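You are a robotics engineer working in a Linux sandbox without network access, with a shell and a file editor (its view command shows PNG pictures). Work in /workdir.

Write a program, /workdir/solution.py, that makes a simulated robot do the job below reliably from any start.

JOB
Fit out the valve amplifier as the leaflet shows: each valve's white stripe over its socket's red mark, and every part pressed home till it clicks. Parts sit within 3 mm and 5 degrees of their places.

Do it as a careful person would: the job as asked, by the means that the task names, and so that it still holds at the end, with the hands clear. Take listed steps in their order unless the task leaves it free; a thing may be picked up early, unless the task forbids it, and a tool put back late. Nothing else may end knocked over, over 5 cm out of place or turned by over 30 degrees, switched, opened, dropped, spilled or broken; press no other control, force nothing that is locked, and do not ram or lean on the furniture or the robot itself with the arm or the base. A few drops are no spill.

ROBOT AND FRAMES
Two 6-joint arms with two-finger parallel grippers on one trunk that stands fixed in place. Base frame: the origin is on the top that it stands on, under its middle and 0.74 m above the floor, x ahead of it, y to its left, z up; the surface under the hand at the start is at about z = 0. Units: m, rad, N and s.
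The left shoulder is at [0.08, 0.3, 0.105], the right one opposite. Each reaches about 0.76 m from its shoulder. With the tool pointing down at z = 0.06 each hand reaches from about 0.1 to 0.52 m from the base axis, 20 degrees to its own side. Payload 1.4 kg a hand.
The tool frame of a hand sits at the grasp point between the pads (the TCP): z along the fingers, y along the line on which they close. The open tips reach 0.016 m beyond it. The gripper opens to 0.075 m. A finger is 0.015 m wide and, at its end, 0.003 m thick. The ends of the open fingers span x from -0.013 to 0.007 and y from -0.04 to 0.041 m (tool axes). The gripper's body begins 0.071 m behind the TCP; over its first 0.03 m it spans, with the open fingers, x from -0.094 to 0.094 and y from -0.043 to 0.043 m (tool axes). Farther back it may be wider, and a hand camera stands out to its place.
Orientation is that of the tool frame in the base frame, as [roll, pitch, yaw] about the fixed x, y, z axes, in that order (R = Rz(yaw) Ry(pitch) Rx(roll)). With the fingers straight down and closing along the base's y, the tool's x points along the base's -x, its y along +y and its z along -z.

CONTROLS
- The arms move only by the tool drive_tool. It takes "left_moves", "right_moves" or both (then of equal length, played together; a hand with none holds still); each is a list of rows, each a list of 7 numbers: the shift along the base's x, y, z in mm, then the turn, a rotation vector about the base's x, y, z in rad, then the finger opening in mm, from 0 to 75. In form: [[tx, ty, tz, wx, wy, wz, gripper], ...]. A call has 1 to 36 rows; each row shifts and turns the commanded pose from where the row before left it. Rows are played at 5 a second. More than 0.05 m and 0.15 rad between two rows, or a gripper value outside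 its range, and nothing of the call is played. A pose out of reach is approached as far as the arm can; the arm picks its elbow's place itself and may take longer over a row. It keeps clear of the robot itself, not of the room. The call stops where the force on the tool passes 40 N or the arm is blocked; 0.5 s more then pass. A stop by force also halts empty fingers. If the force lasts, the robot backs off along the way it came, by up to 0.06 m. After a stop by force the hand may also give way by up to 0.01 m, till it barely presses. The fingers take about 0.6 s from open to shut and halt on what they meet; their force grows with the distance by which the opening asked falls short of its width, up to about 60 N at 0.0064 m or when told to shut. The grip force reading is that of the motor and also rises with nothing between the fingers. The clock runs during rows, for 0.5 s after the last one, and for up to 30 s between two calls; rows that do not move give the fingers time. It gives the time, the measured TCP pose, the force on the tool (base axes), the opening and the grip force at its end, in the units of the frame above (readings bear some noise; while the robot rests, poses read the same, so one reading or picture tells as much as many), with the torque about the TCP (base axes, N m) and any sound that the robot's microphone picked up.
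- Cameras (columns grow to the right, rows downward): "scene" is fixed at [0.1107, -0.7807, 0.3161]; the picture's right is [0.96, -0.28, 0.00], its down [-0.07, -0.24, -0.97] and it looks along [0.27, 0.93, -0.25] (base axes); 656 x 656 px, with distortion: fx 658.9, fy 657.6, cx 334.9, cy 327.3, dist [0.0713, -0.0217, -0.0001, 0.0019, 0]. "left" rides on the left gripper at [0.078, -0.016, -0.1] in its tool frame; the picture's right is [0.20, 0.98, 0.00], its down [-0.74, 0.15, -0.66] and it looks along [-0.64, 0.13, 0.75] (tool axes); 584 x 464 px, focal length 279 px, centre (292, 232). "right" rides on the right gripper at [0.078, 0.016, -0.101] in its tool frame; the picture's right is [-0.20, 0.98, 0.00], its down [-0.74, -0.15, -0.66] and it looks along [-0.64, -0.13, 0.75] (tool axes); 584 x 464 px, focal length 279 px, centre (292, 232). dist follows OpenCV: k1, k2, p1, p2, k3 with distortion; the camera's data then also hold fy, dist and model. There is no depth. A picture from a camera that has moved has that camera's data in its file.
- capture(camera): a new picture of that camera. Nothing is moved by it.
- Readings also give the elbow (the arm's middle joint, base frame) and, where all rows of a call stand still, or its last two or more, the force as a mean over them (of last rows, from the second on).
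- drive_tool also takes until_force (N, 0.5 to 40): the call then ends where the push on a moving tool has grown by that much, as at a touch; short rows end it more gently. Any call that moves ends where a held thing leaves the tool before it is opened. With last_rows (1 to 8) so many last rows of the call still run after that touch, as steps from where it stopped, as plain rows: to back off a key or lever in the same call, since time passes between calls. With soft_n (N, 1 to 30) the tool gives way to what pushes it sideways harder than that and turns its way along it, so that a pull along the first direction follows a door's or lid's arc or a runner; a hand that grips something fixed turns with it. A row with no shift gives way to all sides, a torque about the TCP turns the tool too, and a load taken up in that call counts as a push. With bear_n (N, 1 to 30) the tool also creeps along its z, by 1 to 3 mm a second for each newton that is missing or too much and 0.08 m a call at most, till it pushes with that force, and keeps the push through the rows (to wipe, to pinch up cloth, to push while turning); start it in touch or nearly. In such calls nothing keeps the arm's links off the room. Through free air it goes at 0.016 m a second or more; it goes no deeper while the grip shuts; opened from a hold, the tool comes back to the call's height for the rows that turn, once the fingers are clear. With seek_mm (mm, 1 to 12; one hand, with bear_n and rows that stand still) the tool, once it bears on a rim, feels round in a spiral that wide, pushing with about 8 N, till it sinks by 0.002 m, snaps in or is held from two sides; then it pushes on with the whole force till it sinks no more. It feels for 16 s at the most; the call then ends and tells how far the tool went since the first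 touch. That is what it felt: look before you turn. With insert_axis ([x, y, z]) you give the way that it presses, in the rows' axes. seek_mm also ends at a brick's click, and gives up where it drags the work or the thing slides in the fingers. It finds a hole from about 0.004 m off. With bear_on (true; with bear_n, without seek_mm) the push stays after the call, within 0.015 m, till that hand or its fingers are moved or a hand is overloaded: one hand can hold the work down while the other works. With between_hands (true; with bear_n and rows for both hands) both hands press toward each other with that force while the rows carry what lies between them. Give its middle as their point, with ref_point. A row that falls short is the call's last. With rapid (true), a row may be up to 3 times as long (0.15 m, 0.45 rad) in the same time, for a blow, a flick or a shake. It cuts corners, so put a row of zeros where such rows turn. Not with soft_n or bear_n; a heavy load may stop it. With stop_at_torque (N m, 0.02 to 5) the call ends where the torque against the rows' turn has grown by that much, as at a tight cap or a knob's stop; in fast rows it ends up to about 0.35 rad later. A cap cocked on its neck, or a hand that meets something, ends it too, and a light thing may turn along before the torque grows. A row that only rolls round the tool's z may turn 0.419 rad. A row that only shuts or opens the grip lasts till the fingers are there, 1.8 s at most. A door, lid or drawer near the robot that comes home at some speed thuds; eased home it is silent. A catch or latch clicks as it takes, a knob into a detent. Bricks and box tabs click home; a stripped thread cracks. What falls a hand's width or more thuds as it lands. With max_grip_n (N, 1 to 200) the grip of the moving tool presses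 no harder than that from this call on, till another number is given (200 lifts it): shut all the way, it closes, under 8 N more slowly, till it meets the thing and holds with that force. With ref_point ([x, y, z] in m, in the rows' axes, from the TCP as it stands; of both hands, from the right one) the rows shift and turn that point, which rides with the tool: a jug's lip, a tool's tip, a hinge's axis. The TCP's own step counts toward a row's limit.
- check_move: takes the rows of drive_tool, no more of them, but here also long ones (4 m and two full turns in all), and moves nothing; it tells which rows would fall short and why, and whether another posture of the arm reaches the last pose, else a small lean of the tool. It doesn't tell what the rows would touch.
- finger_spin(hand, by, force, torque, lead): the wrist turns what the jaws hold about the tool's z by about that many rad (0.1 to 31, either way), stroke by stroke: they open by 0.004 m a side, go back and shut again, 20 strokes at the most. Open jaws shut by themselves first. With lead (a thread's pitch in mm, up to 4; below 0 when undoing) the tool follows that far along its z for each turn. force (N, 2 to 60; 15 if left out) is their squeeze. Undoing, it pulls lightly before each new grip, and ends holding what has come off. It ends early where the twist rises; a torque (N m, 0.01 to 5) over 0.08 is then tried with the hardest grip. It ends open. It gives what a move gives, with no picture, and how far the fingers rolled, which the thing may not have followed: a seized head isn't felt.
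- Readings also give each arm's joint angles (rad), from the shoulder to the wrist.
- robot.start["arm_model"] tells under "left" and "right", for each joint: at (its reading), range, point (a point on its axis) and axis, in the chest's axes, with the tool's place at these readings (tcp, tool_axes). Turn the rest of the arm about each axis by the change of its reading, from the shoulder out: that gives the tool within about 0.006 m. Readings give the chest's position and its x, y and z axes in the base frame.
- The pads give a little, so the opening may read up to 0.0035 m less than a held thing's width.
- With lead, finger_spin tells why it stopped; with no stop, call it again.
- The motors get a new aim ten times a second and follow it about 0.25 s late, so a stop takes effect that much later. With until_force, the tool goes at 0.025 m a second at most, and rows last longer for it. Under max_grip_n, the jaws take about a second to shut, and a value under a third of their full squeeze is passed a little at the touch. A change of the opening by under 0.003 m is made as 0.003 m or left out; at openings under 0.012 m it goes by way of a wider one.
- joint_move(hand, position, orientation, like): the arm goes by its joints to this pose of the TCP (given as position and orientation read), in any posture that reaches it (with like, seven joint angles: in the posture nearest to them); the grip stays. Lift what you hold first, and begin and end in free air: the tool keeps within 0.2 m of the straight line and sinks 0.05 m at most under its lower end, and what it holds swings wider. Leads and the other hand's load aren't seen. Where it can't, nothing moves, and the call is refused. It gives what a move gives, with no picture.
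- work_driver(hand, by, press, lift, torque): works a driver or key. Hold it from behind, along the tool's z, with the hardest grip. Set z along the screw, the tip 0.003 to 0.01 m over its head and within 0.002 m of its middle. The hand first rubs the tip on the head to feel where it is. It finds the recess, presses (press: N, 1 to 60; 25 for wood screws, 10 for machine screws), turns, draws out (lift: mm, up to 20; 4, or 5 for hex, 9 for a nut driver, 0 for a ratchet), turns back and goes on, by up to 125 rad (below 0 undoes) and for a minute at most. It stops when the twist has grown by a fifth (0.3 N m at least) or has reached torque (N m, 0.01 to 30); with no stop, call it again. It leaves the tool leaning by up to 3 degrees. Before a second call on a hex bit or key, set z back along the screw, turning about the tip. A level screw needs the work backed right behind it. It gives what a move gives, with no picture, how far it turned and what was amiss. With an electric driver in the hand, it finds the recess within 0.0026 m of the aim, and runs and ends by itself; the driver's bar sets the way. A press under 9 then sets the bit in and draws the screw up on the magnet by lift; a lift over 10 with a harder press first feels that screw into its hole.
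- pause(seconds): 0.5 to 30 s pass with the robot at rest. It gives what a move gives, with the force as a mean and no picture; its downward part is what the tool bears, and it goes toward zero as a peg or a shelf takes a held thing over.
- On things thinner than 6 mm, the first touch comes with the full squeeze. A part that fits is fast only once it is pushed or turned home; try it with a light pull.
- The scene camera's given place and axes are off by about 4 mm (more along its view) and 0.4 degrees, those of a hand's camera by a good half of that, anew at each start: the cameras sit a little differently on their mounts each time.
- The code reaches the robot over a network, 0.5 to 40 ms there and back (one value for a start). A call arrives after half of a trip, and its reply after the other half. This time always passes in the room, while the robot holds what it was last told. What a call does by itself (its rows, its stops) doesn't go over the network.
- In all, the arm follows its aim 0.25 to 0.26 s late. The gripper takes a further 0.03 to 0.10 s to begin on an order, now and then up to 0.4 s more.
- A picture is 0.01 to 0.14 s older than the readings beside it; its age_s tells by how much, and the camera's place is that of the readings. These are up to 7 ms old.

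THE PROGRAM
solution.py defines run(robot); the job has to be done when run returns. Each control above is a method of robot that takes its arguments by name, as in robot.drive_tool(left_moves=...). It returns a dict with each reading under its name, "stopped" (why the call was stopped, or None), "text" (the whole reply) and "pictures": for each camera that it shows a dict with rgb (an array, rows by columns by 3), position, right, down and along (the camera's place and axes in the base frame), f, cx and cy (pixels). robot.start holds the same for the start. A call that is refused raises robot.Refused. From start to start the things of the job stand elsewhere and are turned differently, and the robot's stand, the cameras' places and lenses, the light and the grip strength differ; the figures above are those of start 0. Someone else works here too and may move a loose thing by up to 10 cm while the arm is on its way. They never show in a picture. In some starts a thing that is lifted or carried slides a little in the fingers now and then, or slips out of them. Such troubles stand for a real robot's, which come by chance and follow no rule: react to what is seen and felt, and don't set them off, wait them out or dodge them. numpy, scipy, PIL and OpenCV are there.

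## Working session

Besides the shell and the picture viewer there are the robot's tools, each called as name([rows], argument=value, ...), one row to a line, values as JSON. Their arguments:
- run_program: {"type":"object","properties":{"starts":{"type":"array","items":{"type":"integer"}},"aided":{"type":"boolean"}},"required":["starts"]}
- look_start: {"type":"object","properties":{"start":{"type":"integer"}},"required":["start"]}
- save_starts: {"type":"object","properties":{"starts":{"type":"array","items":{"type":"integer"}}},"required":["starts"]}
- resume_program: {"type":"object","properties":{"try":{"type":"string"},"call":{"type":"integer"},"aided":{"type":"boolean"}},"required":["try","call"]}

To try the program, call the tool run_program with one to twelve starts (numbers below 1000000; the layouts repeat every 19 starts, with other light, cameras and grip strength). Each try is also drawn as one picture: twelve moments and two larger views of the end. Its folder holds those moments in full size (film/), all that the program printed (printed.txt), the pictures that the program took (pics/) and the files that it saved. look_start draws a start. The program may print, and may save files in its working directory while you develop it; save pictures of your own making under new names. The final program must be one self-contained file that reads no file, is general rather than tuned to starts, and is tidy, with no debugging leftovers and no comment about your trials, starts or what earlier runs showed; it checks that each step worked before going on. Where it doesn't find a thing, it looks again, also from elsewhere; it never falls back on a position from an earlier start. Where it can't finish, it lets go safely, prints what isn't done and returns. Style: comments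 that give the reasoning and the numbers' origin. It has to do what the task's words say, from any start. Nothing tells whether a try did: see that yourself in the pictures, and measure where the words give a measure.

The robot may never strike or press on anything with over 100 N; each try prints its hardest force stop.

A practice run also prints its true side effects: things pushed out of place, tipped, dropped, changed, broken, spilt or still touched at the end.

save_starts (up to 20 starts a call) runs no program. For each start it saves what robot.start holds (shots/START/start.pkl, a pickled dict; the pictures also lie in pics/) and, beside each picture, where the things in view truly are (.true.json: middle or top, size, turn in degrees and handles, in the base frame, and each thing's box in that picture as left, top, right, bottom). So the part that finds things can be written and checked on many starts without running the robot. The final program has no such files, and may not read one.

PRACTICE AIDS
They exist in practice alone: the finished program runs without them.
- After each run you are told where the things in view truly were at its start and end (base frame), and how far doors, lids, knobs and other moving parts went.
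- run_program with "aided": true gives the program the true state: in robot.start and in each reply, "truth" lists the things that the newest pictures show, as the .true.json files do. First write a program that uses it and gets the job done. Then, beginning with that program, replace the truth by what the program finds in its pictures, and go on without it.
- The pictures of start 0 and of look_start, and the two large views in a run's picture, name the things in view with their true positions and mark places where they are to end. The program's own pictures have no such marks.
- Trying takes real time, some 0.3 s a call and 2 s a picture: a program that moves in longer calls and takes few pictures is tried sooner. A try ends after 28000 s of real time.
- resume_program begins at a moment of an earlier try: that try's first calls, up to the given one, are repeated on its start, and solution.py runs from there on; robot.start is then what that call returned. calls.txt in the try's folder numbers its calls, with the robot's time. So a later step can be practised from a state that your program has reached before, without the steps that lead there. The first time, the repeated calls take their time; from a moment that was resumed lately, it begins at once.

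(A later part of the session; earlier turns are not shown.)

```bash
cd /workdir && cat src/k_search.py
```

```text
# ---------------------------------------------------------------- looking for things

def area_of(low, high, pitch):
    x, y = np.meshgrid(*(np.arange(a, b + pitch / 2, pitch) for a, b in zip(low, high)), indexing="ij")
    return np.stack([x, y, np.zeros_like(x)], -1)


# The part of the table that the hands reach, and the part that both of them reach.
TABLE, MIDDLE = ((-0.14, -0.5), (0.62, 0.52)), ((0.14, -0.22), (0.5, 0.32))


def lookouts(arm):
    """Tool poses all round an arm's foot, high enough to pass over what stands on the table."""
    around, out, turn, tilt = (grid.ravel() for grid in np.meshgrid(
        arm.sign * np.arange(-120, 41, 16) * DEG, [0.14, 0.2, 0.26, 0.32], np.arange(-90, 91, 30) * DEG,
        np.array([-22, -8, 6, 20]) * DEG))
    return poses(arm.base + np.c_[out * np.cos(around), out * np.sin(around), np.full(len(out), 0.195)],
                 tool_turn(around + turn, tilt))


def scan(cell, picture, maps, kind, grid, yaw=0.0, thing=None, block=16):
    """Scores a kind's outline at each point of a grid: the share on edges, and the share in view."""
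    out = np.zeros((2, *grid.shape[:2]))
    back = inverse(picture.camera())
    for i in range(0, grid.shape[0], block):
        for k in range(0, grid.shape[1], block):
            points = grid[i:i + block, k:k + block]
            some = apply(back, points[::5, ::5] + 0.02 * UP)
            if not (picture.shows(picture.pixels(some)) & (length(some) < 0.6)).any():
                continue
            # Within a block the outline hardly changes, so that of its middle is shifted about.
            place = upright(*points.mean((0, 1)), yaw)
            eye = inverse(back @ place)[:3, 3]
            table, whole = cell.outline(kind, place, picture.neighbour, thing)(eye), Outline(eye)
            kind.draw(whole)
            thin = 1 + len(table) // 130
            shifts = (points - place[:3, 3]).reshape(-1, 3) @ back[:3, :3].T
            scores = np.reshape(maps.score(table[::thin], back @ place, shifts), (2, *points.shape[:2]))
            out[:, i:i + block, k:k + block] = scores * thin / whole.table()[:, 9].sum()
    return out


def amplifier_in(cell, picture):
    """The amplifier's pose on the table and in the camera's frame, if the picture shows it well.

    The two may disagree, since the camera may still be degrees off.
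    """
    grid, yaws, maps = area_of(*MIDDLE, 8 * MM), np.arange(0, 360, 6) * DEG, EdgeMaps(picture, 4)
    scans = [scan(cell, picture, maps, AMPLIFIER, grid, yaw, cell.amplifier) for yaw in yaws]
    found, in_sight = np.swapaxes(scans, 0, 1)
    scores, fits = found / (in_sight + 0.3), []
    for _ in range(4):
        turn, i, k = np.unravel_index(np.argmax(scores), scores.shape)
        place = upright(*grid[i, k], yaws[turn])
        outline = cell.outline(AMPLIFIER, place, picture.neighbour, cell.amplifier)
        fits.append((search_outline(picture, outline, inverse(picture.camera()) @ place, spread_of(10, 3)), place))
        scores[(np.abs(wrap(yaws - yaws[turn])) < 0.4)[:, None, None] & (length(grid - grid[i, k]) < 0.04)] = 0
    # The amplifier's outline turned by half a turn has a share of up to 0.56.
    fit, place = max(fits, key=lambda pair: pair[0].found * pair[0].share)
    return (place, fit.place) if fit.share > 0.63 and fit.found > 150 else None


def walls_in(picture, kind, grid, ways):
    """For each way that it may face and each point, what a picture says for a tray's wall there."""
    maps, camera, out = EdgeMaps(picture, 3), picture.camera(), []
    eye = camera[:3, 3]
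    for way in ways:
        facing = (eye - grid) @ way > 0
        points = grid + np.where(facing, kind.FOOT, kind.height)[..., None] * MM * UP
        normals = np.cross(points - eye, np.cross(UP, way)) @ camera[:3, :3]
        found, shows = maps.at(apply(inverse(camera), points), normals, tuple(kind.colour))
        out.append((found - 0.2 * shows) * np.minimum(0.35 / length(points - eye), 1) ** 2)
    return np.array(out)


def stripe_in(cell, picture, valve):
    """How far a valve's white stripe stands out in a picture (about 1 if clearly), and its yaw."""
    kind, camera = valve.kind, picture.camera()
    outline = cell.outline(kind, valve.place(), picture.neighbour, valve)
    fit = search_outline(picture, outline, inverse(camera) @ valve.place(), spread_of(3, np.array([0.7, 0.7, 0.1])))
    angles = np.arange(0, 360, 2) * DEG
    out = np.c_[np.sin(angles), -np.cos(angles), np.zeros(len(angles))]
    points = MM * (kind.radius * out[:, None] + np.linspace(3, kind.base - 3, 7)[:, None] * UP)
    pixels = picture.pixels(apply(fit.place, points))
    others = [screen.moved(thing.place()) for thing in cell.things if thing is not valve
              for screen in thing.kind.screens]
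    clear = ~hidden(others, camera[:3, 3], apply(valve.place(), points[:, 3])) & picture.shows(pixels).all(1)
    clear &= out @ unit(inverse(fit.place)[:3, 3]) > 0.25
    # White is bright in all three colours, and the stripe is 14 degrees wide and runs all the way up.
    white = np.quantile(picture.sample(pixels).min(-1), 0.25, axis=1)
    beside = np.maximum(np.roll(white, 9), np.roll(white, -9))
    contrast = (white - beside) / (beside + 30) * clear * np.roll(clear, 9) * np.roll(clear, -9) * fit.holds(PLAIN)
    best = np.argmax(contrast)
    weights = np.maximum(contrast - contrast[best] / 2, 0) * (out @ out[best] > 0.9) + 1e-9
    return contrast[best], yaw_of(valve.place()) + np.angle(weights @ np.exp(1j * angles))


class Search:
    """The pictures taken since the parts last moved, and what they show."""

    def __init__(self, cell):
        self.cell, self.pictures, self.scans = cell, [], {}
        self.grid = area_of(*TABLE, 3 * MM)

    @staticmethod
    def clarity(arm, camera, points, screens=()):
        """How well each point shows from a camera pose: 1 up to 0.3 m, 0 out of sight."""
        seen = apply(inverse(camera), points)
        shows = arm.blank.shows(arm.blank.pixels(seen), 15) & ~hidden(screens, camera[:3, 3], points)
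        return shows * np.minimum(0.3 / length(seen), 1) ** 3

    def look_at(self, points, weights=1.0, arms=None):
        """Takes a picture from a new side, of as many as can be of the points least seen so far."""
        cell, points = self.cell, points.reshape(-1, 3)
        screens = [screen.moved(thing.place()) for thing in cell.things for screen in thing.kind.screens]
        need = weights * np.ones(len(points))
        for picture in self.pictures:
            need *= 0.25 ** self.clarity(picture.arm, picture.camera(), points, screens)
        eyes = np.reshape([picture.camera()[:3, 3] for picture in self.pictures], (-1, 3))

        def worth(view, screens=()):
            arm, tool = view
            camera = tool @ arm.lens.value
            return need @ self.clarity(arm, camera, points, screens) * length(eyes - camera[:3, 3]).min(initial=0.1)
        views = []
        for arm in arms or cell.arms:
            tools = lookouts(arm)
            joints, slack = arm.solve(tools)
            free = np.flatnonzero(slack > 0.12)
            free = free[Room(cell, arm, 0.0, postures=cell.other(arm).parked).gap(joints[free]) > 18 * MM]
            views += [(arm, tool) for tool in tools[free]]
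        arm, tool = max(sorted(views, key=worth)[-60:], key=lambda view: worth(view, screens))
        park(cell, cell.other(arm))
        arm.order = 0.0
        travel(cell, arm, tool)
        self.pictures.append(Shot(cell, arm))
        return self.pictures[-1]

    def sight(self, picture):
        """Learns from the amplifier, if it shows where it is expected or elsewhere."""
        cell = self.cell
        if cell.amplifier and cell.measure(picture, cell.amplifier, least=SURE).good:
            return True
        found = amplifier_in(cell, picture)
        if found is None:
            return False
        spread = spread_of(np.array([20, 20, 0.3]), np.array([0.1, 0.1, 6]))
        if not cell.amplifier:
            cell.amplifier = cell.add(AMPLIFIER, found[0], spread)
        elif picture.arm.calibrations:
            cell.belief.reset(cell.amplifier.own, found[0], spread)
        return cell.measure(picture, cell.amplifier, least=SURE, start=found[1]).good

    def amplifier(self):
        """Finds the amplifier, and sees to it that each arm has been calibrated by two views of it."""
        cell, arms = self.cell, self.cell.arms
        deck = area_of((-0.11, -0.08), (0.11, 0.08), 0.04) + AMPLIFIER.DECK * MM * UP
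        for _ in range(14):
            points = apply(cell.amplifier.place(), deck) if cell.amplifier else area_of(*MIDDLE, 0.04) + 0.05 * UP
            picture = self.look_at(points, arms=arms)
            if self.sight(picture):
                picture.arm.calibrations += 1
                arms = [arm for arm in (picture.arm, cell.other(picture.arm)) if arm.calibrations < 2][:1]
                if not arms:
                    return
        raise Trouble("the amplifier is not to be seen")

    def evidence(self, kind):
        """For each point of the table, what all pictures together say for a kind standing there."""
        grid, total = self.grid + kind.stands * MM * UP, 0.0
        for picture in self.pictures:
            if (kind, picture) not in self.scans:
                found, in_sight = scan(self.cell, picture, EdgeMaps(picture, 2), kind, grid)
                # The pictures may disagree by some millimetres.
                excess = cv2.dilate(found - kind.chance * in_sight, np.ones((5, 5)))
                self.scans[kind, picture] = excess * np.minimum(0.35 / length(grid - picture.camera()[:3, 3]), 1) ** 2
            total = total + self.scans[kind, picture]
        taken = Room.POST[:1] + [solid for thing in self.cell.things for solid in thing.solids()]
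        for solid in taken:
            total[solid.distance(grid + 0.01 * UP) < (kind.widest - 4) * MM] = 0
        total = cv2.blur(total, (3, 3))
        if kind in (BRASS_KNOB, SILVER_KNOB):
            # An empty stand looks much like a knob, but at least as much like itself.
            total[cv2.dilate(self.evidence(STAND), np.ones((11, 11))) > 0.7 * total] = 0
        return total

    def part(self, kind):
        """Looks till one more part of a kind stands out, closer where there may be one."""
        cell, table = self.cell, area_of(*TABLE, 0.04).reshape(-1, 3)
        out = np.min([length(table - arm.base) for arm in cell.arms], 0)
        table = table[(0.08 < out) & (out < 0.52)]
        # The parts came in sets, so one is likelier near the others.
        likely = 1 + 4 * sum(np.exp(-(length(table - thing.place()[:3, 3]) / 0.14) ** 2) for thing in cell.loose())
        for looks in range(20):
            evidence = self.evidence(kind)
            best = np.unravel_index(np.argmax(evidence), evidence.shape)
            spot = self.grid[best] + kind.stands * MM * UP
            rival = evidence[length(self.grid - self.grid[best]) > 0.04].max()
            # Other things gather up to 0.15, a grey part on a grey table sometimes no more. After
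            # some further looks it is enough that nothing else comes near.
            if evidence[best] > 0.3 or looks >= 4 and evidence[best] > max(0.1, 2.5 * rival):
                break
            picture = self.look_at(np.vstack([table, spot + kind.height * MM / 2 * UP]),
                                   np.r_[likely * np.ones(len(table)), 2000 * max(evidence[best] - 0.07, 0)])
            cell.measure(picture, cell.amplifier, least=SURE)
        else:
            raise Trouble(f"no {kind.name} is to be seen")
        keyed = isinstance(kind, Valve)
        thing = cell.add(kind, pose(spot), spread_of(np.array([5, 5, 0.4 if keyed else 2]), 0.2))
        views = sorted(self.pictures, key=lambda picture: -self.scans[kind, picture][best])[:3]
        for picture in views:
            cell.measure(picture, thing)
        if keyed:
            cell.add(STAND, raised(thing.place(), -STAND.height * MM), spread_of(3, 0.2))
        return thing

    def trays(self, kind, spots):
        """Adds the trays of a kind that the pictures show round about these spots."""
        cell, pitch, yaws = self.cell, 5.0, np.arange(0, 180, 2) * DEG
        grid = area_of(spots.min(0)[:2] - 0.45, spots.max(0)[:2] + 0.45, pitch * MM)
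        ways = [about_z(angle * DEG)[:, 0] for angle in range(0, 360, 15)]
        walls = sum(walls_in(picture, kind, grid, ways) for picture in self.pictures)
        scores = np.zeros((len(yaws), *grid.shape[:2]))
        for score, yaw in zip(scores, yaws):
            for quarter, (_, ends) in enumerate(kind.sides()):
                line, ends = np.zeros((81, 81)), np.rint(40 + ends @ about_z(-yaw)[:2, :2] / pitch).astype(int)
                cv2.line(line, *map(tuple, ends[:, ::-1].tolist()), 1.0)
                score += cv2.filter2D(walls[round(yaw / DEG / 15 + 6 * quarter) % 24], -1, line)
        spread = spread_of(np.array([6, 6, 1]), np.array([0.3, 0.3, 2]))
        for _ in range(5):
            turn, i, k = np.unravel_index(np.argmax(scores), scores.shape)
            place = upright(*grid[i, k], yaws[turn])
            inside = apply(place, MM * (area_of(-kind.half / 2, kind.half / 2, 10) + kind.height * UP))
            tints, fits = [], []
            for picture in self.pictures:
                back = inverse(picture.camera())
                pixels = picture.pixels(apply(back, inside))
                colours = picture.sample(pixels)[picture.shows(pixels)]
                tints += list(colours @ kind.filling / (colours.mean(-1) + 10))
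                outline = cell.outline(kind, place, picture.neighbour)
                fits.append(search_outline(picture, outline, back @ place, spread, 1))
            # Other straight edges may pass for the walls, but what lies between those is grey.
            there = np.median(tints + [0]) > 0.22 and sum(fit.found - 0.55 * fit.expected for fit in fits) > 5
            scores[:, length(grid - grid[i, k]) < (0.3 if there else 0.07)] = 0
            if there:
                tray = cell.add(kind, place, spread)
                for picture in self.pictures:
                    cell.measure(picture, tray, least=SURE)

    def on_seat(self, step, thing):
        """Whether a part that has left the hand over its seat stands there, though not home."""
        cell, found, expected = self.cell, 0.0, 1.0
        place = cell.amplifier.place() @ raised(step.seat, step.mouth / 2)
        spread = spread_of(np.array([1.5, 1.5, step.mouth / 2 / MM]), np.array([1.5, 1.5, 4]))
        cell.belief.reset(thing.own, place, spread)
        for _ in range(3):
            picture = self.look_at(apply(place, thing.kind.height * MM * UP))
            cell.measure(picture, cell.amplifier, least=SURE)
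            fit = cell.measure(picture, thing, least=0.5)
            found, expected = found + fit.found, expected + fit.expected
        if found < 0.5 * expected:
            cell.things.remove(thing)
        return thing in cell.things

    def stripe(self, valve):
        """Finds a valve's yaw. A gleam may pass for the stripe in one picture, but not in two."""
        cell, sightings = self.cell, {}
        around = np.arange(0, 360, 30) * DEG
        points = apply(valve.place(), MM * np.c_[20 * np.cos(around), 20 * np.sin(around), np.full(12, 6)])
        for _ in range(8):
            for picture in self.pictures:
                if picture not in sightings:
                    sightings[picture] = stripe_in(cell, picture, valve)
            contrast, yaws = np.array(list(sightings.values())).T
            agree = np.abs(wrap(yaws[:, None] - yaws)) < 10 * DEG
            votes = agree @ np.clip(contrast - 0.2, 0, 0.5)
            if votes.max() > 0.7:
                chosen = agree[np.argmax(votes)] & (contrast > 0.2)
                yaw = np.angle(contrast[chosen] @ np.exp(1j * yaws[chosen]))
                valve.own.value = upright(*valve.place()[:3, 3], yaw)
                cell.belief.reset(valve.own, valve.own.value, spread_of(np.array([2, 2, 0.4]), np.array([0.2, 0.2, 4])))
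                for picture in np.array(list(sightings))[chosen]:
                    cell.measure(picture, valve)
                return
            guess = yaws[np.argmax(votes)] - math.pi / 2 - yaw_of(valve.place())
            self.look_at(points, 1 + 100 * votes.max() * (np.cos(around - guess) > 0.8))
        raise Trouble(f"the stripe of a {valve.kind.name} is not to be seen")


def survey(cell, steps):
    """Finds the amplifier and the parts for these steps, whatever was believed before."""
    for arm in cell.arms:
        park(cell, arm)
    strays = [thing for thing in cell.loose() if steps[0].over_seat(cell, thing)]
    # Stands that are empty stay where they are; the others are found again with their valves.
    stands = [stand for stand in cell.things if stand.kind is STAND and
              all(length((stand.place() - thing.place())[:2, 3]) > 30 * MM for thing in cell.loose())]
    cell.things = [thing for thing in cell.things if thing is cell.amplifier or thing.bearer] + strays + stands
    search = Search(cell)
    search.amplifier()
    strays = [thing for thing in strays if search.on_seat(steps[0], thing)]
    for kind in PARTS:
        for step in steps[len(strays):]:
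            if step.kind is kind:
                search.part(kind)
    for thing in cell.loose():
        if isinstance(thing.kind, Valve) and thing not in strays:
            search.stripe(thing)
    # Only for a knob does the hand go so low that a tray's rim or the basket may be in its way.
    spots = np.array([thing.place()[:3, 3] for thing in cell.loose() if thing.kind in (BRASS_KNOB, SILVER_KNOB)])
    for spot in spots:
        search.look_at(spot + area_of((-0.12, -0.12), (0.12, 0.12), 0.04))
    for kind in (TRAY, BASKET):
        search.trays(kind, spots)
```

```bash
cd /workdir && cat src/l_task.py src/m_seat.py src/n_job.py
```

```text
# ---------------------------------------------------------------- taking and putting down

def heading_of(tool):
    return math.atan2(-tool[0, 1], tool[1, 1])


def in_hand_spread(thing, shift, turn):
    """Deviations in tool axes, about the TCP. The turns are those of a part 100 mm tall: a short
    one has less of a lever to be turned by, and its pictures could not tell a turn from a shift."""
    tool = inverse(thing.own.value)
    return spread_of(np.array(shift), np.array(turn) * max(0.25, thing.kind.height / 100), tool[:3, 3], tool[:3, :3])


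def measure_load(cell, picture):
    """A part slides between the pads, mostly downward, and turns about the line they close on."""
    thing = picture.arm.load
    slide = in_hand_spread(thing, (1.5, 0.3, 1.5), (1.5, 6, 1.5)) + spread_of(3, 0, axes=np.diag([0, 0, 1]))
    return cell.measure(picture, thing, slide, FAINT)


def check_hold(arm, step):
    if inverse(arm.load.own.value)[2, 3] - step.grip > step.leeway:
        raise Trouble(f"the {step.name} has slid in the fingers")


# A part that was shoved by about this much is still made out at a glance.
SHOVE = spread_of(np.array([8, 8, 0.5]), np.array([0.2, 0.2, 6]))


def take(cell, thing, step, grasp, lift=30 * MM):
    arm, step.grasp = grasp.arm, grasp

    def hold(height):
        foot = thing.place()
        return pose(foot[:3, 3] + (step.grip + height) * UP, tool_turn(yaw_of(foot) + grasp.heading, grasp.tilt))

    def come_down(height, within=3 * MM):
        if not arm.settle(hold(height), np.zeros(3), within):
            arm.rise(above - height + 20 * MM)
            raise Trouble(f"the hand has met something beside the {step.name}")

    def check():
        picture = Shot(cell, arm)
        if not cell.measure(picture, thing, SHOVE, FAINT).good:
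            raise Trouble(f"the {thing.kind.name} is not where it was")
        return picture
    park(cell, cell.other(arm))
    above, arm.order = hover_height(cell, thing.place(), step), step.opening
    travel(cell, arm, hold(above))
    picture = check()
    for other in cell.loose():
        if other is not thing:
            cell.measure(picture, other)
    come_down(above - 10 * MM)
    come_down(8 * MM)
    check()
    come_down(0, 1.2 * MM)
    own, thing.home = inverse(arm.place()) @ thing.place(), thing.place()
    arm.fingers(0)
    if not arm.grips(thing.kind):
        arm.fingers(step.opening)
        raise Trouble(f"the fingers missed the {thing.kind.name}")
    # The pads centre the part between them.
    own[1, 3] -= apply(own, step.grip * UP)[1]
    thing.bearer, thing.own.value, arm.load = arm, own, thing
    cell.belief.reset(thing.own, own, in_hand_spread(thing, (1.5, 0.6, 1.5), (2.5, 2.5, 1.0)))
    arm.go(raised(arm.place(), lift))
    if not measure_load(cell, Shot(cell, arm)).good:
        raise Trouble(f"the {step.name} does not show where the hand had it")
    check_hold(arm, step)


def let_go(arm, step):
    arm.unload()
    arm.fingers(step.release)


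def put_down(cell, arm, step, place):
    """Sets the part, which is right above a place, down there till it bears, and lets go."""
    thing = arm.load
    arm.settle(raised(place, 3 * MM) @ inverse(thing.own.value), thing.own.value[:3, 3], 1.2 * MM)
    start = arm.chain.tool(arm.read)
    for _ in range(3):
        arm.push(start, 4.0, 4)
    arm.ease_off(start)
    let_go(arm, step)
    arm.rise(step.exit)


def carry_to(cell, arm, step, place):
    hold = inverse(arm.load.own.value)
    travel(cell, arm, raised(place, 30 * MM) @ hold)
    measure_load(cell, Shot(cell, arm))
    put_down(cell, arm, step, place)


def put_back(cell, arm, step):
    """Returns the part in the hand to where it stood, turned as it suits the arm best."""
    thing = arm.load
    places = [thing.home @ upright(0, 0, 0, yaw) for yaw in HEADINGS[0]]
    costs = hold_costs(cell, arm, places @ inverse(thing.own.value), 40 * MM, step, [thing])
    arm.rise(20 * MM)
    park(cell, cell.other(arm))
    carry_to(cell, arm, step, places[np.argmin(costs)])


def twist(cell, valve, step, angle, grasp):
    """Turns a valve on its stand, lifted so little that its pins stay in the ring."""
    take(cell, valve, step, grasp, lift=4 * MM)
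    count = math.ceil(abs(angle) / (30 * DEG))
    for done in range(1, count + 1):
        place = valve.home @ upright(0, 0, 0, angle * done / count)
        grasp.arm.go(raised(place, 4 * MM) @ inverse(valve.own.value))
    put_down(cell, grasp.arm, step, place)
    cell.measure(Shot(cell, grasp.arm), valve, SHOVE)


def bare_spots(cell):
    """Places between the arms where a picture shows a plain surface, the plainest first."""
    spots = area_of((0.11, -0.2), (0.35, 0.2), 0.03).reshape(-1, 3)
    for solid in Room.POST[:1] + [solid for thing in cell.things for solid in thing.solids()]:
        spots = spots[solid.distance(spots + 0.01 * UP) > 0.055]
    disc = area_of((-0.04, -0.04), (0.04, 0.04), 0.005).reshape(-1, 3)
    points = spots[:, None] + disc[length(disc) < 0.042]
    search, roughness = Search(cell), np.full(len(spots), np.inf)
    for _ in range(2):
        picture = search.look_at(spots)
        pixels = picture.pixels(apply(inverse(picture.camera()), points))
        colours = picture.sample(pixels)
        hues = colours / (colours.sum(-1, keepdims=True) + 30)
        rough = colours.std(1).mean(-1) / (colours.mean((1, 2)) + 10) + 10 * hues.std(1).mean(-1)
        roughness = np.where(picture.shows(pixels).all(1), np.minimum(rough, roughness), roughness)
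    return spots[[i for i in np.argsort(roughness)[:16] if roughness[i] < 0.2]]


def relay(cell, thing, step, picks, seats):
    """Sets a part down where an arm that can seat it has a better hold of it."""
    ways = []
    for spot in map(pose, bare_spots(cell)):
        there = {arm: pick_costs(cell, arm, thing, step, spot) for arm in cell.arms}
        onward = min(Grasp(arm, there[arm], seats[arm], False).cost for arm in cell.arms)
        for arm in cell.arms:
            grasp = Grasp(arm, picks[arm], there[arm], False)
            ways.append((grasp.cost + onward + 0.02 * len(ways), grasp, spot))
    cost, grasp, spot = min(ways, key=lambda way: way[0], default=(np.inf, None, None))
    if np.isfinite(cost):
        take(cell, thing, step, grasp)
        carry_to(cell, grasp.arm, step, spot @ upright(0, 0, 0, grasp.put_heading - grasp.heading))
        cell.measure(Shot(cell, grasp.arm), thing, SHOVE)


# ---------------------------------------------------------------- seating a part

class Seating:
    """Brings the part in an arm's hand home, watched by both hands' cameras."""

    def __init__(self, cell, arm, step, heading):
        self.cell, self.arm, self.step, self.heading = cell, arm, step, heading
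        self.thing, self.eyes, self.clicks = arm.load, [arm], cell.clicks

    def place(self, height, aside=(0, 0, 0)):
        """The part's pose at a height above its seat; aside is in x, y and yaw."""
        yaw = 0.0 if self.step.keyed else self.heading - heading_of(inverse(self.thing.own.value))
        return self.cell.amplifier.place() @ self.step.seat @ upright(*aside[:2], height, yaw + aside[2])

    def goal(self, height, aside=(0, 0, 0)):
        return self.place(height, aside) @ inverse(self.thing.own.value)

    def offset(self):
        """The part's pose, from its seat."""
        return inverse(self.cell.amplifier.place() @ self.step.seat) @ self.thing.place()

    def unknowns(self):
        return self.thing.unknowns() + self.cell.amplifier.unknowns()

    def depth(self):
        return self.step.mouth - self.offset()[2, 3]

    def clicked(self):
        return self.cell.clicks > self.clicks

    def look(self, play):
        cell, thing = self.cell, self.thing
        cell.belief.loosen(thing.own, play ** 2 * in_hand_spread(thing, (1, 0.2, 1), (1, 2, 1)))
        found = expected = 0.0
        for arm in self.eyes:
            picture = Shot(cell, arm)
            for other in [cell.amplifier] + cell.fitted():
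                fit = cell.measure(picture, other)
                found, expected = found + fit.found, expected + fit.expected
            if arm is self.arm:
                measure_load(cell, picture)
            else:
                cell.measure(picture, thing)
        if expected > 80 and found < 0.33 * expected:
            raise Trouble("the amplifier is not where it was")

    def call_helper(self):
        helper, step = self.cell.other(self.arm), self.step
        heights = step.clear + 30 * MM, 0.0, step.mouth + 4 * MM
        postures = self.arm.solve(np.array([self.goal(height) for height in heights]), self.arm.joints())[0]
        views = side_views(self.cell, helper, self.thing, self.place(heights[-1]), postures)
        helper.order = 0.0
        while views and helper not in self.eyes:
            try:
                travel(self.cell, helper, views[0])
                self.eyes.append(helper)
            except NoWay:
                views = [view for view in views if length(view[:3, 3] - views[0][:3, 3]) > 0.12]

    def note_rim(self):
        """A part that rests on the rim tells its height, which one camera alone judges worst."""
        resting = self.offset()
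        resting[2, 3] = self.step.mouth - 0.5 * MM
        touch = Fit(resting, np.diag([0, 0, 1, 0, 0, 0]) / MM ** 2, np.zeros(6))
        self.cell.belief.loosen(self.thing.own, in_hand_spread(self.thing, (0.7, 0.1, 0.7), (0.3, 0.3, 0.3)))
        self.cell.belief.learn(self.offset, self.unknowns(), touch, np.zeros((6, 6)))

    def enter(self):
        """Sets the part down on its mouth, again and again, till it sinks in.

        Dragging it about would only bend the soft wrist. Each landing is a little off by chance,
        and what the landings have in common is trimmed away. Later ones spiral outward.
        """
        arm, step, trim = self.arm, self.step, np.zeros(3)
        for attempt in range(24):
            if attempt % 3 == 0:
                arm.go(self.goal(step.mouth + 5 * MM, trim), pace=6 * MM)
                self.look(0.4)
                check_hold(arm, step)
            wide = math.sqrt(max(attempt - 4, 0))
            spot = wide * np.array([0.55 * MM * math.cos(2.4 * attempt), 0.55 * MM * math.sin(2.4 * attempt),
                                    step.keyed * DEG * math.sin(1.9 * attempt)])
            aims = arm.aims_for([self.goal(step.mouth + z * MM, spot + trim) for z in (5, 5, 3.5, 2, 0.5, -1)])
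            arm.play(np.vstack([np.linspace(arm.aim, aims[0], 4)[1:-1], aims, aims[-1] + arm.lead(arm.read, 1.0)]))
            landing, start = self.offset(), arm.chain.tool(arm.read)
            arm.push(start, 7.0, 4)
            if self.depth() > 1.0 * MM:
                # Pins whose tips have caught in their holes may still bind till they are turned a little.
                for turn in (0, 3, -3)[:1 + 2 * step.keyed]:
                    turned = pose(start[:3, 3], about_z(turn * DEG) @ start[:3, :3])
                    arm.push(turned, 12.0, 3)
                    if self.depth() > step.sunk or self.clicked():
                        return turned
                arm.push(start, 7.0, 2)
            self.note_rim()
            trim[:2] -= 0.5 * (landing[:2, 3] - spot[:2])
        raise Trouble(f"the {step.name} does not find its way in")

    def press(self, start):
        """Pushes harder step by step till the part clicks, then eases off.

        A push that bends the arm far is made in full, though its call then ends as "blocked".
        """
        for force in np.arange(16.0, FIRM, 4):
            if self.clicked() or "force" in str(self.arm.push(start, force, 3)):
                break
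        self.arm.ease_off(start)

    def regrip(self):
        """Lets a part that is jammed in its guide right itself, and takes it anew."""
        arm, thing = self.arm, self.thing
        self.look(1.0)
        place = self.place(self.offset()[2, 3])
        hold = pose(place[:3, 3] + self.step.grip * UP, arm.place()[:3, :3])
        let_go(arm, self.step)
        arm.settle(hold, np.zeros(3), 1.0 * MM)
        arm.fingers(0)
        if not arm.grips(thing.kind):
            arm.fingers(self.step.release)
            raise Trouble(f"the fingers missed the {self.step.name}")
        thing.bearer, thing.own.value, arm.load = arm, inverse(arm.place()) @ place, thing
        self.cell.belief.reset(thing.own, thing.own.value, in_hand_spread(thing, (1.5, 0.6, 1.5), (2, 2, 1.5)))

    def run(self):
        cell, arm, thing, step = self.cell, self.arm, self.thing, self.step
        travel(cell, arm, self.goal(step.clear + 25 * MM))
        self.call_helper()
        self.look(1.0)
        check_hold(arm, step)
        arm.settle(self.goal(step.clear + 8 * MM), thing.own.value[:3, 3], 1.2 * MM)
        for _ in range(3):
            self.press(self.enter())
            if not self.clicked():
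                self.regrip()
                self.press(arm.chain.tool(arm.read))
            if self.clicked():
                break
        else:
            raise Trouble(f"the {step.name} does not click")
        yaw = yaw_of(self.offset())
        let_go(arm, step)
        thing.bearer = cell.amplifier
        cell.belief.reset(thing.own, step.seat @ upright(0, 0, 0, yaw), spread_of(0.3, np.array([0.4, 0.4, 2])))
        step.done = True
        arm.rise(step.exit)


# ---------------------------------------------------------------- the job

def wake(cell):
    """Lifts the hands out from among the parts, and measures where their cameras sit."""
    for arm in cell.arms:
        here = arm.place()[:3, 3]
        # The wrist can't keep the fingers plumb that high up, so they swing outward on the way.
        arm.go(pose([*here[:2], 0.24], tool_turn(bearing(arm, here), 32 * DEG)), pace=25 * MM)
    for arm in cell.arms:
        park(cell, arm)
        if not cell.find_fingers(arm):
            arm.go(arm.parking @ upright(0, 0, 0, 40 * DEG * arm.sign))
            cell.find_fingers(arm)
            arm.go(arm.parking)


def choose(cell, step):
    """The part for a step and the best way to hold it, turned or set elsewhere first if need be."""
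    for last in (False, False, True):
        ways = []
        things = [thing for thing in cell.loose() if thing.kind is step.kind]
        for thing in [thing for thing in things if step.over_seat(cell, thing)] or things:
            picks = {arm: pick_costs(cell, arm, thing, step, thing.place()) for arm in cell.arms}
            seats = {arm: seat_costs(cell, arm, thing, step) for arm in cell.arms}
            ways += [(Grasp(arm, picks[arm], seats[arm], step.keyed), thing, picks, seats) for arm in cell.arms]
        # Of two alike parts the nearer one comes first, since it stands in the way of the other.
        grasp, thing, picks, seats = min(ways, key=lambda way: min(way[0].cost, 99) + 3 * way[1].place()[0, 3])
        if step.keyed:
            cost, angle, turning = min((way for arm in cell.arms for way in twists(arm, picks[arm], seats[arm], step)),
                                       key=lambda way: way[0])
        else:
            cost = min(costs.min() for costs in seats.values()) + 0.5
        if last or grasp.cost <= cost + 1.5 or step.over_seat(cell, thing):
            break
        if step.keyed:
            twist(cell, thing, step, angle, turning)
        else:
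            relay(cell, thing, step, picks, seats)
    if not np.isfinite(grasp.cost):
        step.grip, step.spare = step.grip + step.spare, 0.0
        raise Trouble(f"no hand can bring the {step.name} to its place")
    return thing, grasp


def fit_part(cell, step):
    if step.grasp:
        step.failed.append(step.grasp)
    thing, grasp = choose(cell, step)
    take(cell, thing, step, grasp)
    Seating(cell, grasp.arm, step, grasp.put_heading).run()


def empty_hands(cell, step):
    for arm in cell.arms:
        if arm.load:
            put_back(cell, arm, step)


def give_up(cell, step):
    """Frees the hands. A part that can't be put back is lowered till it bears on something."""
    with suppress(Trouble):
        empty_hands(cell, step)
    for arm in cell.arms:
        if arm.load:
            ways_down = np.arange(0, arm.load.place()[2, 3] + 10 * MM, 4 * MM)
            with suppress(Trouble):
                arm.play(arm.aims_for([raised(arm.place(), -way) for way in ways_down]), until_force=8)
        if arm.load:
            let_go(arm, step)
            with suppress(Trouble):
                arm.rise(step.exit)


def run(robot):
    cell, steps = Cell(robot), leaflet()
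    for _ in range(10):
        try:
            if not cell.amplifier:
                wake(cell)
            empty_hands(cell, steps[0])
            survey(cell, steps)
            for step in steps:
                fit_part(cell, step)
        except Trouble as trouble:
            print(f"Looking again, since {trouble}.")
        steps = [step for step in steps if not step.done]
        if not steps:
            break
    else:
        give_up(cell, steps[0])
    for arm in cell.arms * 2:
        with suppress(Trouble):
            park(cell, arm)
    print("Not done: " + ", ".join(step.name for step in steps) if steps else "All parts have clicked home.")
```

```bash
cd /workdir && cat exp/dev.py && cut -c1-220 runs/042_start1008/log.txt | tail -60
```

```text
import pickle, time as _time, traceback
np.set_printoptions(precision=1,suppress=True,linewidth=200)
_LOG=open('log.txt','w')
def say(*a): print(*a,file=_LOG,flush=True)
def overlay(picture,items,S=2,gamma=0.7):
    im=cv2.resize(((picture.rgb[...,::-1]/255)**gamma*255).astype(np.uint8),None,fx=S,fy=S,interpolation=cv2.INTER_CUBIC)
    for table,place in items:
        s=EdgeSearch(picture,table,place,3)
        if not len(s.points): continue
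        gap,tr=s.pull(s.shift(place),0.8)
        for p,t in zip(s.pixels,tr):
            cv2.circle(im,tuple(np.rint(((p+0.5)*S-0.5)*8).astype(int)),8,(0,255,0) if t>0.6 else (0,0,255),-1,cv2.LINE_AA,3)
    return np.ascontiguousarray(im[::-1,::-1])
def lean_of(a): return math.acos(min(1.0,a[2,2]))
U6=np.array([1e3]*3+[57.3]*3)
class Spy:
    def __init__(s,robot): s.r=robot; s.Refused=robot.Refused; s.start=robot.start; s.n=0; s.truth=robot.start.get('truth'); s.pics=[]; s.calls=[]; s.last=robot.start
    def __getattr__(s,name):
        def call(**k):
            r=getattr(s.r,name)(**k); s.n+=1
            if r.get('truth'): s.truth=r['truth']
            s.calls.append((name,k,r))
            if name=='capture': s.pics.append((s.n,k['camera'],r,s.last))
            else:
                s.last=r
                h='left' if 'left_moves' in k or k.get('hand')=='left' else 'right'
                extra={a:b for a,b in r.items() if not a.startswith(('left_','right_','chest')) and 'joints allow' not in a and a not in('text','time','truth','pictures','stops so far') and b}
                say('  #%d'%s.n,h[0],len(k.get(h+'_moves',[])),np.array(r[h+'_position'])*1e3,'F',np.array(r.get(h+'_mean force',r[h+'_wrist_force'])),'w%.1f'%(r[h+'_gripper_width']*1e3),extra or '')
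            return r
        return call
    def save(s): pickle.dump(s.pics,open('log.pkl','wb')); pickle.dump([(n,k,r) for n,k,r in s.calls if n!='capture'],open('moves.pkl','wb'))
NAMES={'amplifier':'valve amplifier','large valve':'large valve','small valve':'small valve','guard':'valve guard','shield can':'shield can','brass knob':'balance knob','silver knob':'volume knob'}
def true_place(t,kind):
    z=t['foot_top_z'][0]+(0.014 if isinstance(kind,Valve) else 0)
    return upright(*t['centre'][:2],z,t['yaw']*DEG)
def truth_of(cell,thing):
    c=[t for t in cell.robot.truth or [] if t['name']==NAMES.get(thing.kind.name)]
    if not c: return None
    return min(c,key=lambda t: length(np.array(t['centre'][:2])-thing.place()[:2,3]))
def fmt(P): return '%s y%.1f l%.1f'%(P[:3,3]*1e3,yaw_of(P)/DEG,lean_of(P)/DEG)
def from_truth(cell):
    out={}
    for kind in (AMPLIFIER,LARGE_VALVE,SMALL_VALVE,GUARD,CAN,BRASS_KNOB,SILVER_KNOB):
        out[kind]=[cell.add(kind,true_place(t,kind),spread_of(np.array([0.4,0.4,0.4]),np.array([0.2,0.2,1 if kind is not GUARD else 3]))) for t in sorted(cell.robot.truth,key=lambda t:t['centre'][0]) if t['name']==NAMES[kind.name]]
    return out
#HOOKS
def hook(owner,name,after=None,before=None):
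    old=owner[name] if isinstance(owner,dict) else getattr(owner,name)
    def new(*a,**k):
        if before: before(*a,**k)
        r=old(*a,**k)
        if after: after(r,*a,**k)
        return r
    if isinstance(owner,dict): owner[name]=new
    else: setattr(owner,name,new)
G=globals(); DEV={}
def _pre(cell,p,t,*a,**k): DEV['was']=inverse(p.camera())@t.place(); DEV['cell']=cell
def _m(f,cell,p,t,*a,**k):
    tr=truth_of(cell,t) if t.kind.name in NAMES else None
    rel=''; step=DEV.get('step')
    if isinstance(t.bearer,Arm) and step is not None:
        rel='rel '+fmt(inverse(cell.amplifier.place()@step.seat)@t.place())
        ta=truth_of(cell,cell.amplifier)
        if ta: DEV['amp']=true_place(ta,AMPLIFIER)
        if tr and 'amp' in DEV: rel+=' T '+str((inverse(DEV['amp']@step.seat)@true_place(tr,t.kind))[:3,3]*1e3)+' y%.0f l%s'%(wrap(tr['yaw']*DEG-yaw_of(DEV['amp']))/DEG,tr['tilt'])
    elif tr: rel=fmt(t.place())+' | T %s %s %s'%(np.rint(np.array(tr['centre'][:2]+tr['foot_top_z'][:1])*1e3),tr['yaw'],tr['tilt'])
    else: rel=fmt(t.place())
    if f.found>0: say('  see #%d'%p.n,p.arm.side[0],t.kind.name[:9],'%.2f %.0f'%(f.share,f.found),'' if f.good else 'BAD','sur',step_between(DEV['was'],f.place)*U6,rel)
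    p.items=getattr(p,'items',[])+[(cell.outline(t.kind,t.place(),p.neighbour,t)(inverse(f.place)[:3,3]),f.place)]
    if DEV.get('shown') is not None and DEV['shown'] is not p: flush()
    DEV['shown']=p
def flush():
    p=DEV.get('shown')
    if p is not None: cv2.imwrite('ov_%03d.jpg'%p.n,overlay(p,p.items))
hook(Cell,'measure',_m,_pre)
hook(Shot,'__init__',lambda r,s,cell,arm:setattr(s,'n',cell.robot.n))
hook(Cell,'find_fingers',lambda r,c,a:say('fingers',a.side,r))
hook(G,'fit_part',before=lambda cell,step:(DEV.update(step=step),say('=====',step.name,'t=%.0f'%cell.state['time'])))
hook(G,'take',before=lambda cell,thing,step,g,**k:say('== take',g.arm.side,'cost %.1f tilt %.0f heading %.0f put %.0f'%(g.cost,g.tilt/DEG,g.heading/DEG,g.put_heading/DEG)))
hook(G,'twist',before=lambda cell,v,step,angle,g:say('== twist',angle/DEG))
hook(G,'bare_spots',lambda r,cell:say('== relay spots',len(r),r[:4,:2].ravel()*1e3))
hook(Seating,'call_helper',lambda r,s:len(s.eyes)<2 and say('== no helper'))
hook(G,'amplifier_in',lambda r,c,p:say('== amp',None if r is None else fmt(r[0])))
hook(G,'stripe_in',lambda r,c,p,v:r[0]>0.1 and say('  stripe #%d'%p.n,v.kind.name[:5],'%.0f %.2f %.0f'%(v.place()[0,3]*1e3,r[0],wrap(r[1])/DEG)))
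def _ev(r,s,kind):
    if kind is STAND: return
    i=np.unravel_index(np.argmax(r),r.shape); say('  evid',kind.name[:6],len(s.pictures),'%.2f'%r[i],s.grid[i][:2]*1e3,'rival %.2f'%r[length(s.grid-s.grid[i])>0.04].max())
hook(Search,'evidence',_ev)
hook(Search,'trays',lambda r,s,kind,spots:say('== trays',kind.name,[fmt(t.place()) for t in s.cell.things if t.kind is kind]))
hook(Seating,'note_rim',before=lambda s:say('   rim',fmt(s.offset()),'depth %.1f'%(s.depth()*1e3)))
hook(Seating,'enter',lambda r,s:say('   in',fmt(s.offset()),'depth %.1f'%(s.depth()*1e3)))
hook(Seating,'regrip',before=lambda s:say('== regrip'))
hook(Trouble,'__init__',before=lambda s,*a:say('== TROUBLE',a,[f.name for f in traceback.extract_stack()[4:-2] if f.name!='new']))
def _quit(r,s,*a):
    if isinstance(s,NoWay): return
    DEV['troubles']=DEV.get('troubles',0)+1
    if 'to be seen' in a[0] or DEV['troubles']>3: raise KeyError(a[0])
hook(Trouble,'__init__',_quit)
_run=run
def run(robot):
    robot=Spy(robot); t=_time.process_time()
    try: _run(robot)
    except KeyError as e: print('QUIT',e)
    finally:
        robot.save(); flush(); import resource; say('== cpu %.0f %d'%(_time.process_time()-t,resource.getrusage(0).ru_maxrss//1000))
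  see #22 l small val 0.56 57  sur [-0.4  4.3  2.2  1.   0.2 -0. ] [231.8 393.3  19. ] y-0.0 l0.1 | T [231. 398.   5.] -89.0 0
  see #24 l small val 0.51 60  sur [ 0.4  1.3  0.1 -0.4 -0.  -0. ] [232.2 394.3  19. ] y-0.0 l0.0 | T [231. 398.   5.] -89.0 0
  see #13 r small val 0.49 71  sur [ 0.7  5.6 -1.6  1.   0.3  0. ] [232.2 394.5  19. ] y-0.0 l0.1 | T [231. 398.   5.] -89.0 0
  evid shield 8 0.11 [ 241. -176.] rival 0.03
  #25 l 7 [255.8 412.5 274.8] F [-0.7  1.9 -1.9] w0.0 
  #26 r 14 [ 265.9 -266.   196.6] F [-1.  -1.1 -2.3] w0.0 
  see #27 r amplifier 0.63 161  sur [ 3.3 -1.9 -4.6 -0.6 -0.4  0.5] [243.3 145.7   0. ] y-90.5 l0.1 | T [246. 150.   0.] -90.0 0
  evid shield 9 0.27 [ 241. -176.] rival 0.01
  #28 r 7 [ 195.6 -233.7  195.4] F [0.9 0.8 0.9] w0.0 
  see #29 r amplifier 0.73 190  sur [ 1.2  0.5 -0.7 -0.1  0.  -0.1] [243.3 145.6   0. ] y-90.5 l0.1 | T [246. 150.   0.] -90.0 0
  evid shield 10 0.48 [ 241. -176.] rival 0.01
  see #29 r shield ca 0.74 129  sur [-5.9 -2.5  7.3  0.  -0.2 -0. ] [ 237.6 -176.6    5.4] y0.0 l0.1 | T [ 245. -171.    4.] -88.0 0
  see #27 r shield ca 0.70 122  sur [-0.7 -2.   3.4  0.4  0.2 -0.1] [ 237.1 -176.8    6.1] y0.0 l0.1 | T [ 245. -171.    4.] -88.0 0
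  see #13 r shield ca 0.96 34  sur [ 1.1  1.8 -0.3 -0.2  0.1  0.2] [ 237.2 -176.3    5.6] y0.0 l0.1 | T [ 245. -171.    4.] -88.0 0
  evid brass  10 0.24 [154. 400.] rival 0.06
  #30 r 10 [ 62.9 -95.7 196.9] F [ 1.  -1.1 -1.4] w0.0 
  see #31 r amplifier 0.60 124 BAD sur [ 2.7 -0.7  0.3 -0.1 -0.  -0.4] [243.8 145.6  -0. ] y-90.5 l0.1 | T [246. 150.   0.] -90.0 0
  evid brass  11 0.24 [154. 400.] rival 0.06
  #32 r 17 [ 270.3 -398.8  269.6] F [-2.5  0.2 -3.8] w0.0 
  #33 l 26 [ 79.1 -34.2 198.2] F [ 0.8 -2.4  1.7] w0.0 
  evid brass  12 0.24 [154. 400.] rival 0.06
  #35 l 26 [259.5 410.7 275.3] F [ 0.4 -0.9 -0.4] w0.0 
  #36 r 20 [ 69.3  24.7 198.4] F [-0.3 -0.9 -0.8] w0.0 
  see #37 r amplifier 0.69 307  sur [ 2.2 -1.3  1.4 -0.2 -0.1 -0.2] [243.7 145.5  -0. ] y-90.5 l0.1 | T [246. 150.   0.] -90.0 0
  evid brass  13 0.35 [157. 397.] rival 0.10
  see #13 r brass kno 0.93 58  sur [ 0.8  4.3 -2.4  0.1  0.  -0. ] [157.2 398.5   1.5] y-0.0 l0.0 | T [156. 397.   4.] -89.0 0
  see #37 r brass kno 0.89 56  sur [ 1.9  3.9 -2.   0.1  0.  -0. ] [157.9 399.4   1.1] y-0.0 l0.0 | T [156. 397.   4.] -89.0 0
  see #15 r brass kno 0.93 59  sur [-2.   5.8  1.7 -0.  -0.1  0.2] [157.9 400.2   1.1] y-0.0 l0.0 | T [156. 397.   4.] -89.0 0
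  evid silver 13 0.22 [ -41. -149.] rival 0.05
  #38 r 20 [ 270.5 -399.7  271.5] F [1.3 0.  0.1] w0.0 
  #39 l 21 [ 76.2 -32.  198.9] F [ 0.4 -0.1 -0.2] w0.0 
  see #40 l amplifier 0.79 217  sur [ 0.3 -2.2  2.7 -0.1  0.2 -0.2] [243.5 145.1   0. ] y-90.5 l0.1 | T [246. 150.   0.] -90.0 0
  evid silver 14 0.43 [ -41. -149.] rival 0.08
  see #34 l silver kn 0.64 49  sur [-4.6 -2.8 -2.  -0.3  0.3 -0. ] [ -43.6 -150.2    1.4] y0.0 l0.0 | T [ -36. -147.    0.] 61.0 0
  see #40 l silver kn 0.63 49  sur [ 0.9 -0.9 -0.4 -0.2  0.4  0. ] [ -42.9 -150.5    1.2] y0.0 l0.1 | T [ -36. -147.    0.] 61.0 0
  stripe #18 large 371 1.64 -90
  stripe #20 large 371 0.56 -91
  stripe #22 large 371 0.64 -89
  see #18 l large val 0.74 123  sur [ 0.3 -0.4  1.   0.2 -0.  -0. ] [370.7 393.8  19. ] y-89.9 l0.0 | T [371. 400.   5.] -89.0 0
  see #20 l large val 0.68 113  sur [0.1 0.4 0.4 0.4 0.4 0. ] [370.7 393.7  19. ] y-89.9 l0.1 | T [371. 400.   5.] -89.0 0
  see #22 l large val 0.78 126  sur [-1.   0.7  0.5  0.2  0.5  0.3] [370.8 393.8  19. ] y-89.8 l0.1 | T [371. 400.   5.] -89.0 0
  stripe #24 large 302 1.86 -90
  #41 l 17 [381.2 260.5 197.1] F [-0.3 -0.8  0.9] w0.0 
  #43 l 7 [303.7 196.1 199.6] F [ 0.6  0.5 -0.3] w0.0 
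  #45 l 13 [253.6 480.3 198.5] F [0.2 0.6 1. ] w0.0 
  stripe #46 large 302 1.71 -89
  see #24 l large val 0.77 127  sur [-0.6  1.5 -1.2  0.   0.1 -0.7] [301.9 394.2  18.9] y-90.0 l0.0 | T [301. 399.   5.] -89.0 0
  see #46 l large val 0.75 124  sur [-0.4  0.2 -0.3 -0.  -0.1  0.3] [302.  394.4  18.9] y-89.8 l0.0 | T [301. 399.   5.] -89.0 0
  stripe #24 small 232 1.73 -90
  #47 l 9 [260.6 337.4 199.4] F [0.6 0.6 1.2] w0.0 
  #49 l 7 [262.3 280.  198.8] F [-0.2  0.4  0.3] w0.0 
  #51 l 9 [239.7 391.8 198.1] F [ 1.  -0.4  0.2] w0.0 
  #53 l 12 [249.5 221.9 199.2] F [ 0.2  0.  -0.6] w0.0 
  #55 l 11 [206.7 441.7 199.6] F [0.7 0.  0. ] w0.0 
  #57 l 10 [320.4 270.8 200.9] F [0.3 1.  0.1] w0.0 
  #59 l 9 [257.1 411.3 273.7] F [ 1.2 -0.4  1. ] w0.0 
  #60 r 19 [306.5 -87.2 196.1] F [-0.1 -1.1 -1.6] w0.0 
  #62 r 9 [138.1 -44.1 199.1] F [0.5 0.3 0.7] w0.0 
== TROUBLE ('the stripe of a small valve is not to be seen',) ['run', 'survey', 'stripe']
== cpu 85 381
```

```bash
cd /workdir && cat exp/rp.py && ls runs/042_start1008 runs/042_start1008/pics | head -80
```

```text
from lib import *
import time,json
_d=open('/workdir/exp/dev.py').read()
def say(*a): print(*a)
exec(_d[_d.index('U6='):_d.index('#HOOKS')])
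class Rep:
    def __init__(s,run):
        s.pics=pickle.load(open(glob.glob(f'/workdir/runs/{run}/log.pkl')[0],'rb')); n=int(run.split('start')[1])%19
        s.start=dict(pickle.load(open(f'/workdir/shots/{n}/start.pkl','rb')))
        for side in ('left','right'):
            j=json.load(open(f'/workdir/runs/{run}/pics/000_{side}.json')); s.start['pictures'][side]={**s.start['pictures'][side],**{k:v for k,v in j.items() if k in s.start['pictures'][side] and k!='rgb'}}
        s.truth=[]
    def capture(s,camera): return s.cur
def replay(run):
    """yields shots; the amplifier is put in from truth and measured in each"""
    r=Rep(run); cell=Cell(r)
    def shots():
        for i,(n,cam,reply,last) in enumerate(r.pics):
            arm=cell.arms[cam=='right']; before=[a.read for a in cell.arms]
            cell.state=last; [a.take_readings() for a in cell.arms]; r.cur=reply; r.truth=reply['truth']
            for a,b in zip(cell.arms,before): a.forget(a.read-b)
            if i<2:
                p=Picture(reply['pictures'][cam]); cell.belief.reset(arm.lens,inverse(arm.chain.tool(arm.read))@p.read,LENS_SPREAD)
                cell.find_fingers(arm)
            else:
                p=Shot(cell,arm); p.n=n; p.truth=reply['truth']; yield p
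    return r,cell,shots()
def true_amp(r):
    return true_place([t for _,_,x,_ in r.pics for t in x['truth'] if t['name']=='valve amplifier'][0],AMPLIFIER)
runs/042_start1008:
calls.txt
film
film.png
log.pkl
log.txt
moves.pkl
ov_008.jpg
ov_010.jpg
ov_013.jpg
ov_015.jpg
ov_018.jpg
ov_020.jpg
ov_022.jpg
ov_024.jpg
ov_027.jpg
ov_029.jpg
ov_031.jpg
ov_034.jpg
ov_037.jpg
ov_040.jpg
ov_046.jpg
pics
printed.txt
solution.py

runs/042_start1008/pics:
000_left.json
000_left.png
000_right.json
000_right.png
000_scene.json
000_scene.png
005_left.json
005_left.png
008_right.json
008_right.png
010_left.json
010_left.png
013_left.json
013_left.png
017_right.json
017_right.png
019_right.json
019_right.png
023_left.json
023_left.png
026_left.json
026_left.png
029_left.json
029_left.png
032_left.json
032_left.png
036_right.json
036_right.png
039_right.json
039_right.png
042_right.json
042_right.png
046_left.json
046_left.png
050_right.json
050_right.png
054_left.json
054_left.png
057_left.json
057_left.png
059_left.json
059_left.png
061_left.json
061_left.png
064_left.json
064_left.png
066_left.json
066_left.png
068_left.json
068_left.png
070_left.json
070_left.png
073_left.json
```

```bash
cd /workdir && ls runs/042_start1008/pics/*.png | tail -14; cat exp/mont.py; python3 exp/mont.py 3 0.8 $(ls runs/042_start1008/pics/*.png | tail -8) runs/042_start1008/pics/032_left.png
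```

```text
runs/042_start1008/pics/046_left.png
runs/042_start1008/pics/050_right.png
runs/042_start1008/pics/054_left.png
runs/042_start1008/pics/057_left.png
runs/042_start1008/pics/059_left.png
runs/042_start1008/pics/061_left.png
runs/042_start1008/pics/064_left.png
runs/042_start1008/pics/066_left.png
runs/042_start1008/pics/068_left.png
runs/042_start1008/pics/070_left.png
runs/042_start1008/pics/073_left.png
runs/042_start1008/pics/075_left.png
runs/042_start1008/pics/079_right.png
runs/042_start1008/pics/081_right.png
import sys,cv2,numpy as np,glob
def mont(files,out,cols=3,scale=1.0):
    ims=[cv2.imread(f) if isinstance(f,str) else f for f in files]
    h=max(i.shape[0] for i in ims); w=max(i.shape[1] for i in ims)
    ims2=[]
    for f,i in zip(files,ims):
        c=np.zeros((h,w,3),np.uint8); c[:i.shape[0],:i.shape[1]]=i
        if isinstance(f,str): cv2.putText(c,f.split('/')[-1][:-4],(4,h-6),0,0.5,(0,255,255),1)
        ims2.append(c)
    while len(ims2)%cols: ims2.append(np.zeros((h,w,3),np.uint8))
    m=np.vstack([np.hstack(ims2[i:i+cols]) for i in range(0,len(ims2),cols)])
    if scale!=1: m=cv2.resize(m,None,fx=scale,fy=scale,interpolation=cv2.INTER_AREA if scale<1 else cv2.INTER_CUBIC)
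    cv2.imwrite(out,m)
if __name__=='__main__':
    mont(sys.argv[3:],'tmp/a.png',int(sys.argv[1]),float(sys.argv[2]))
```

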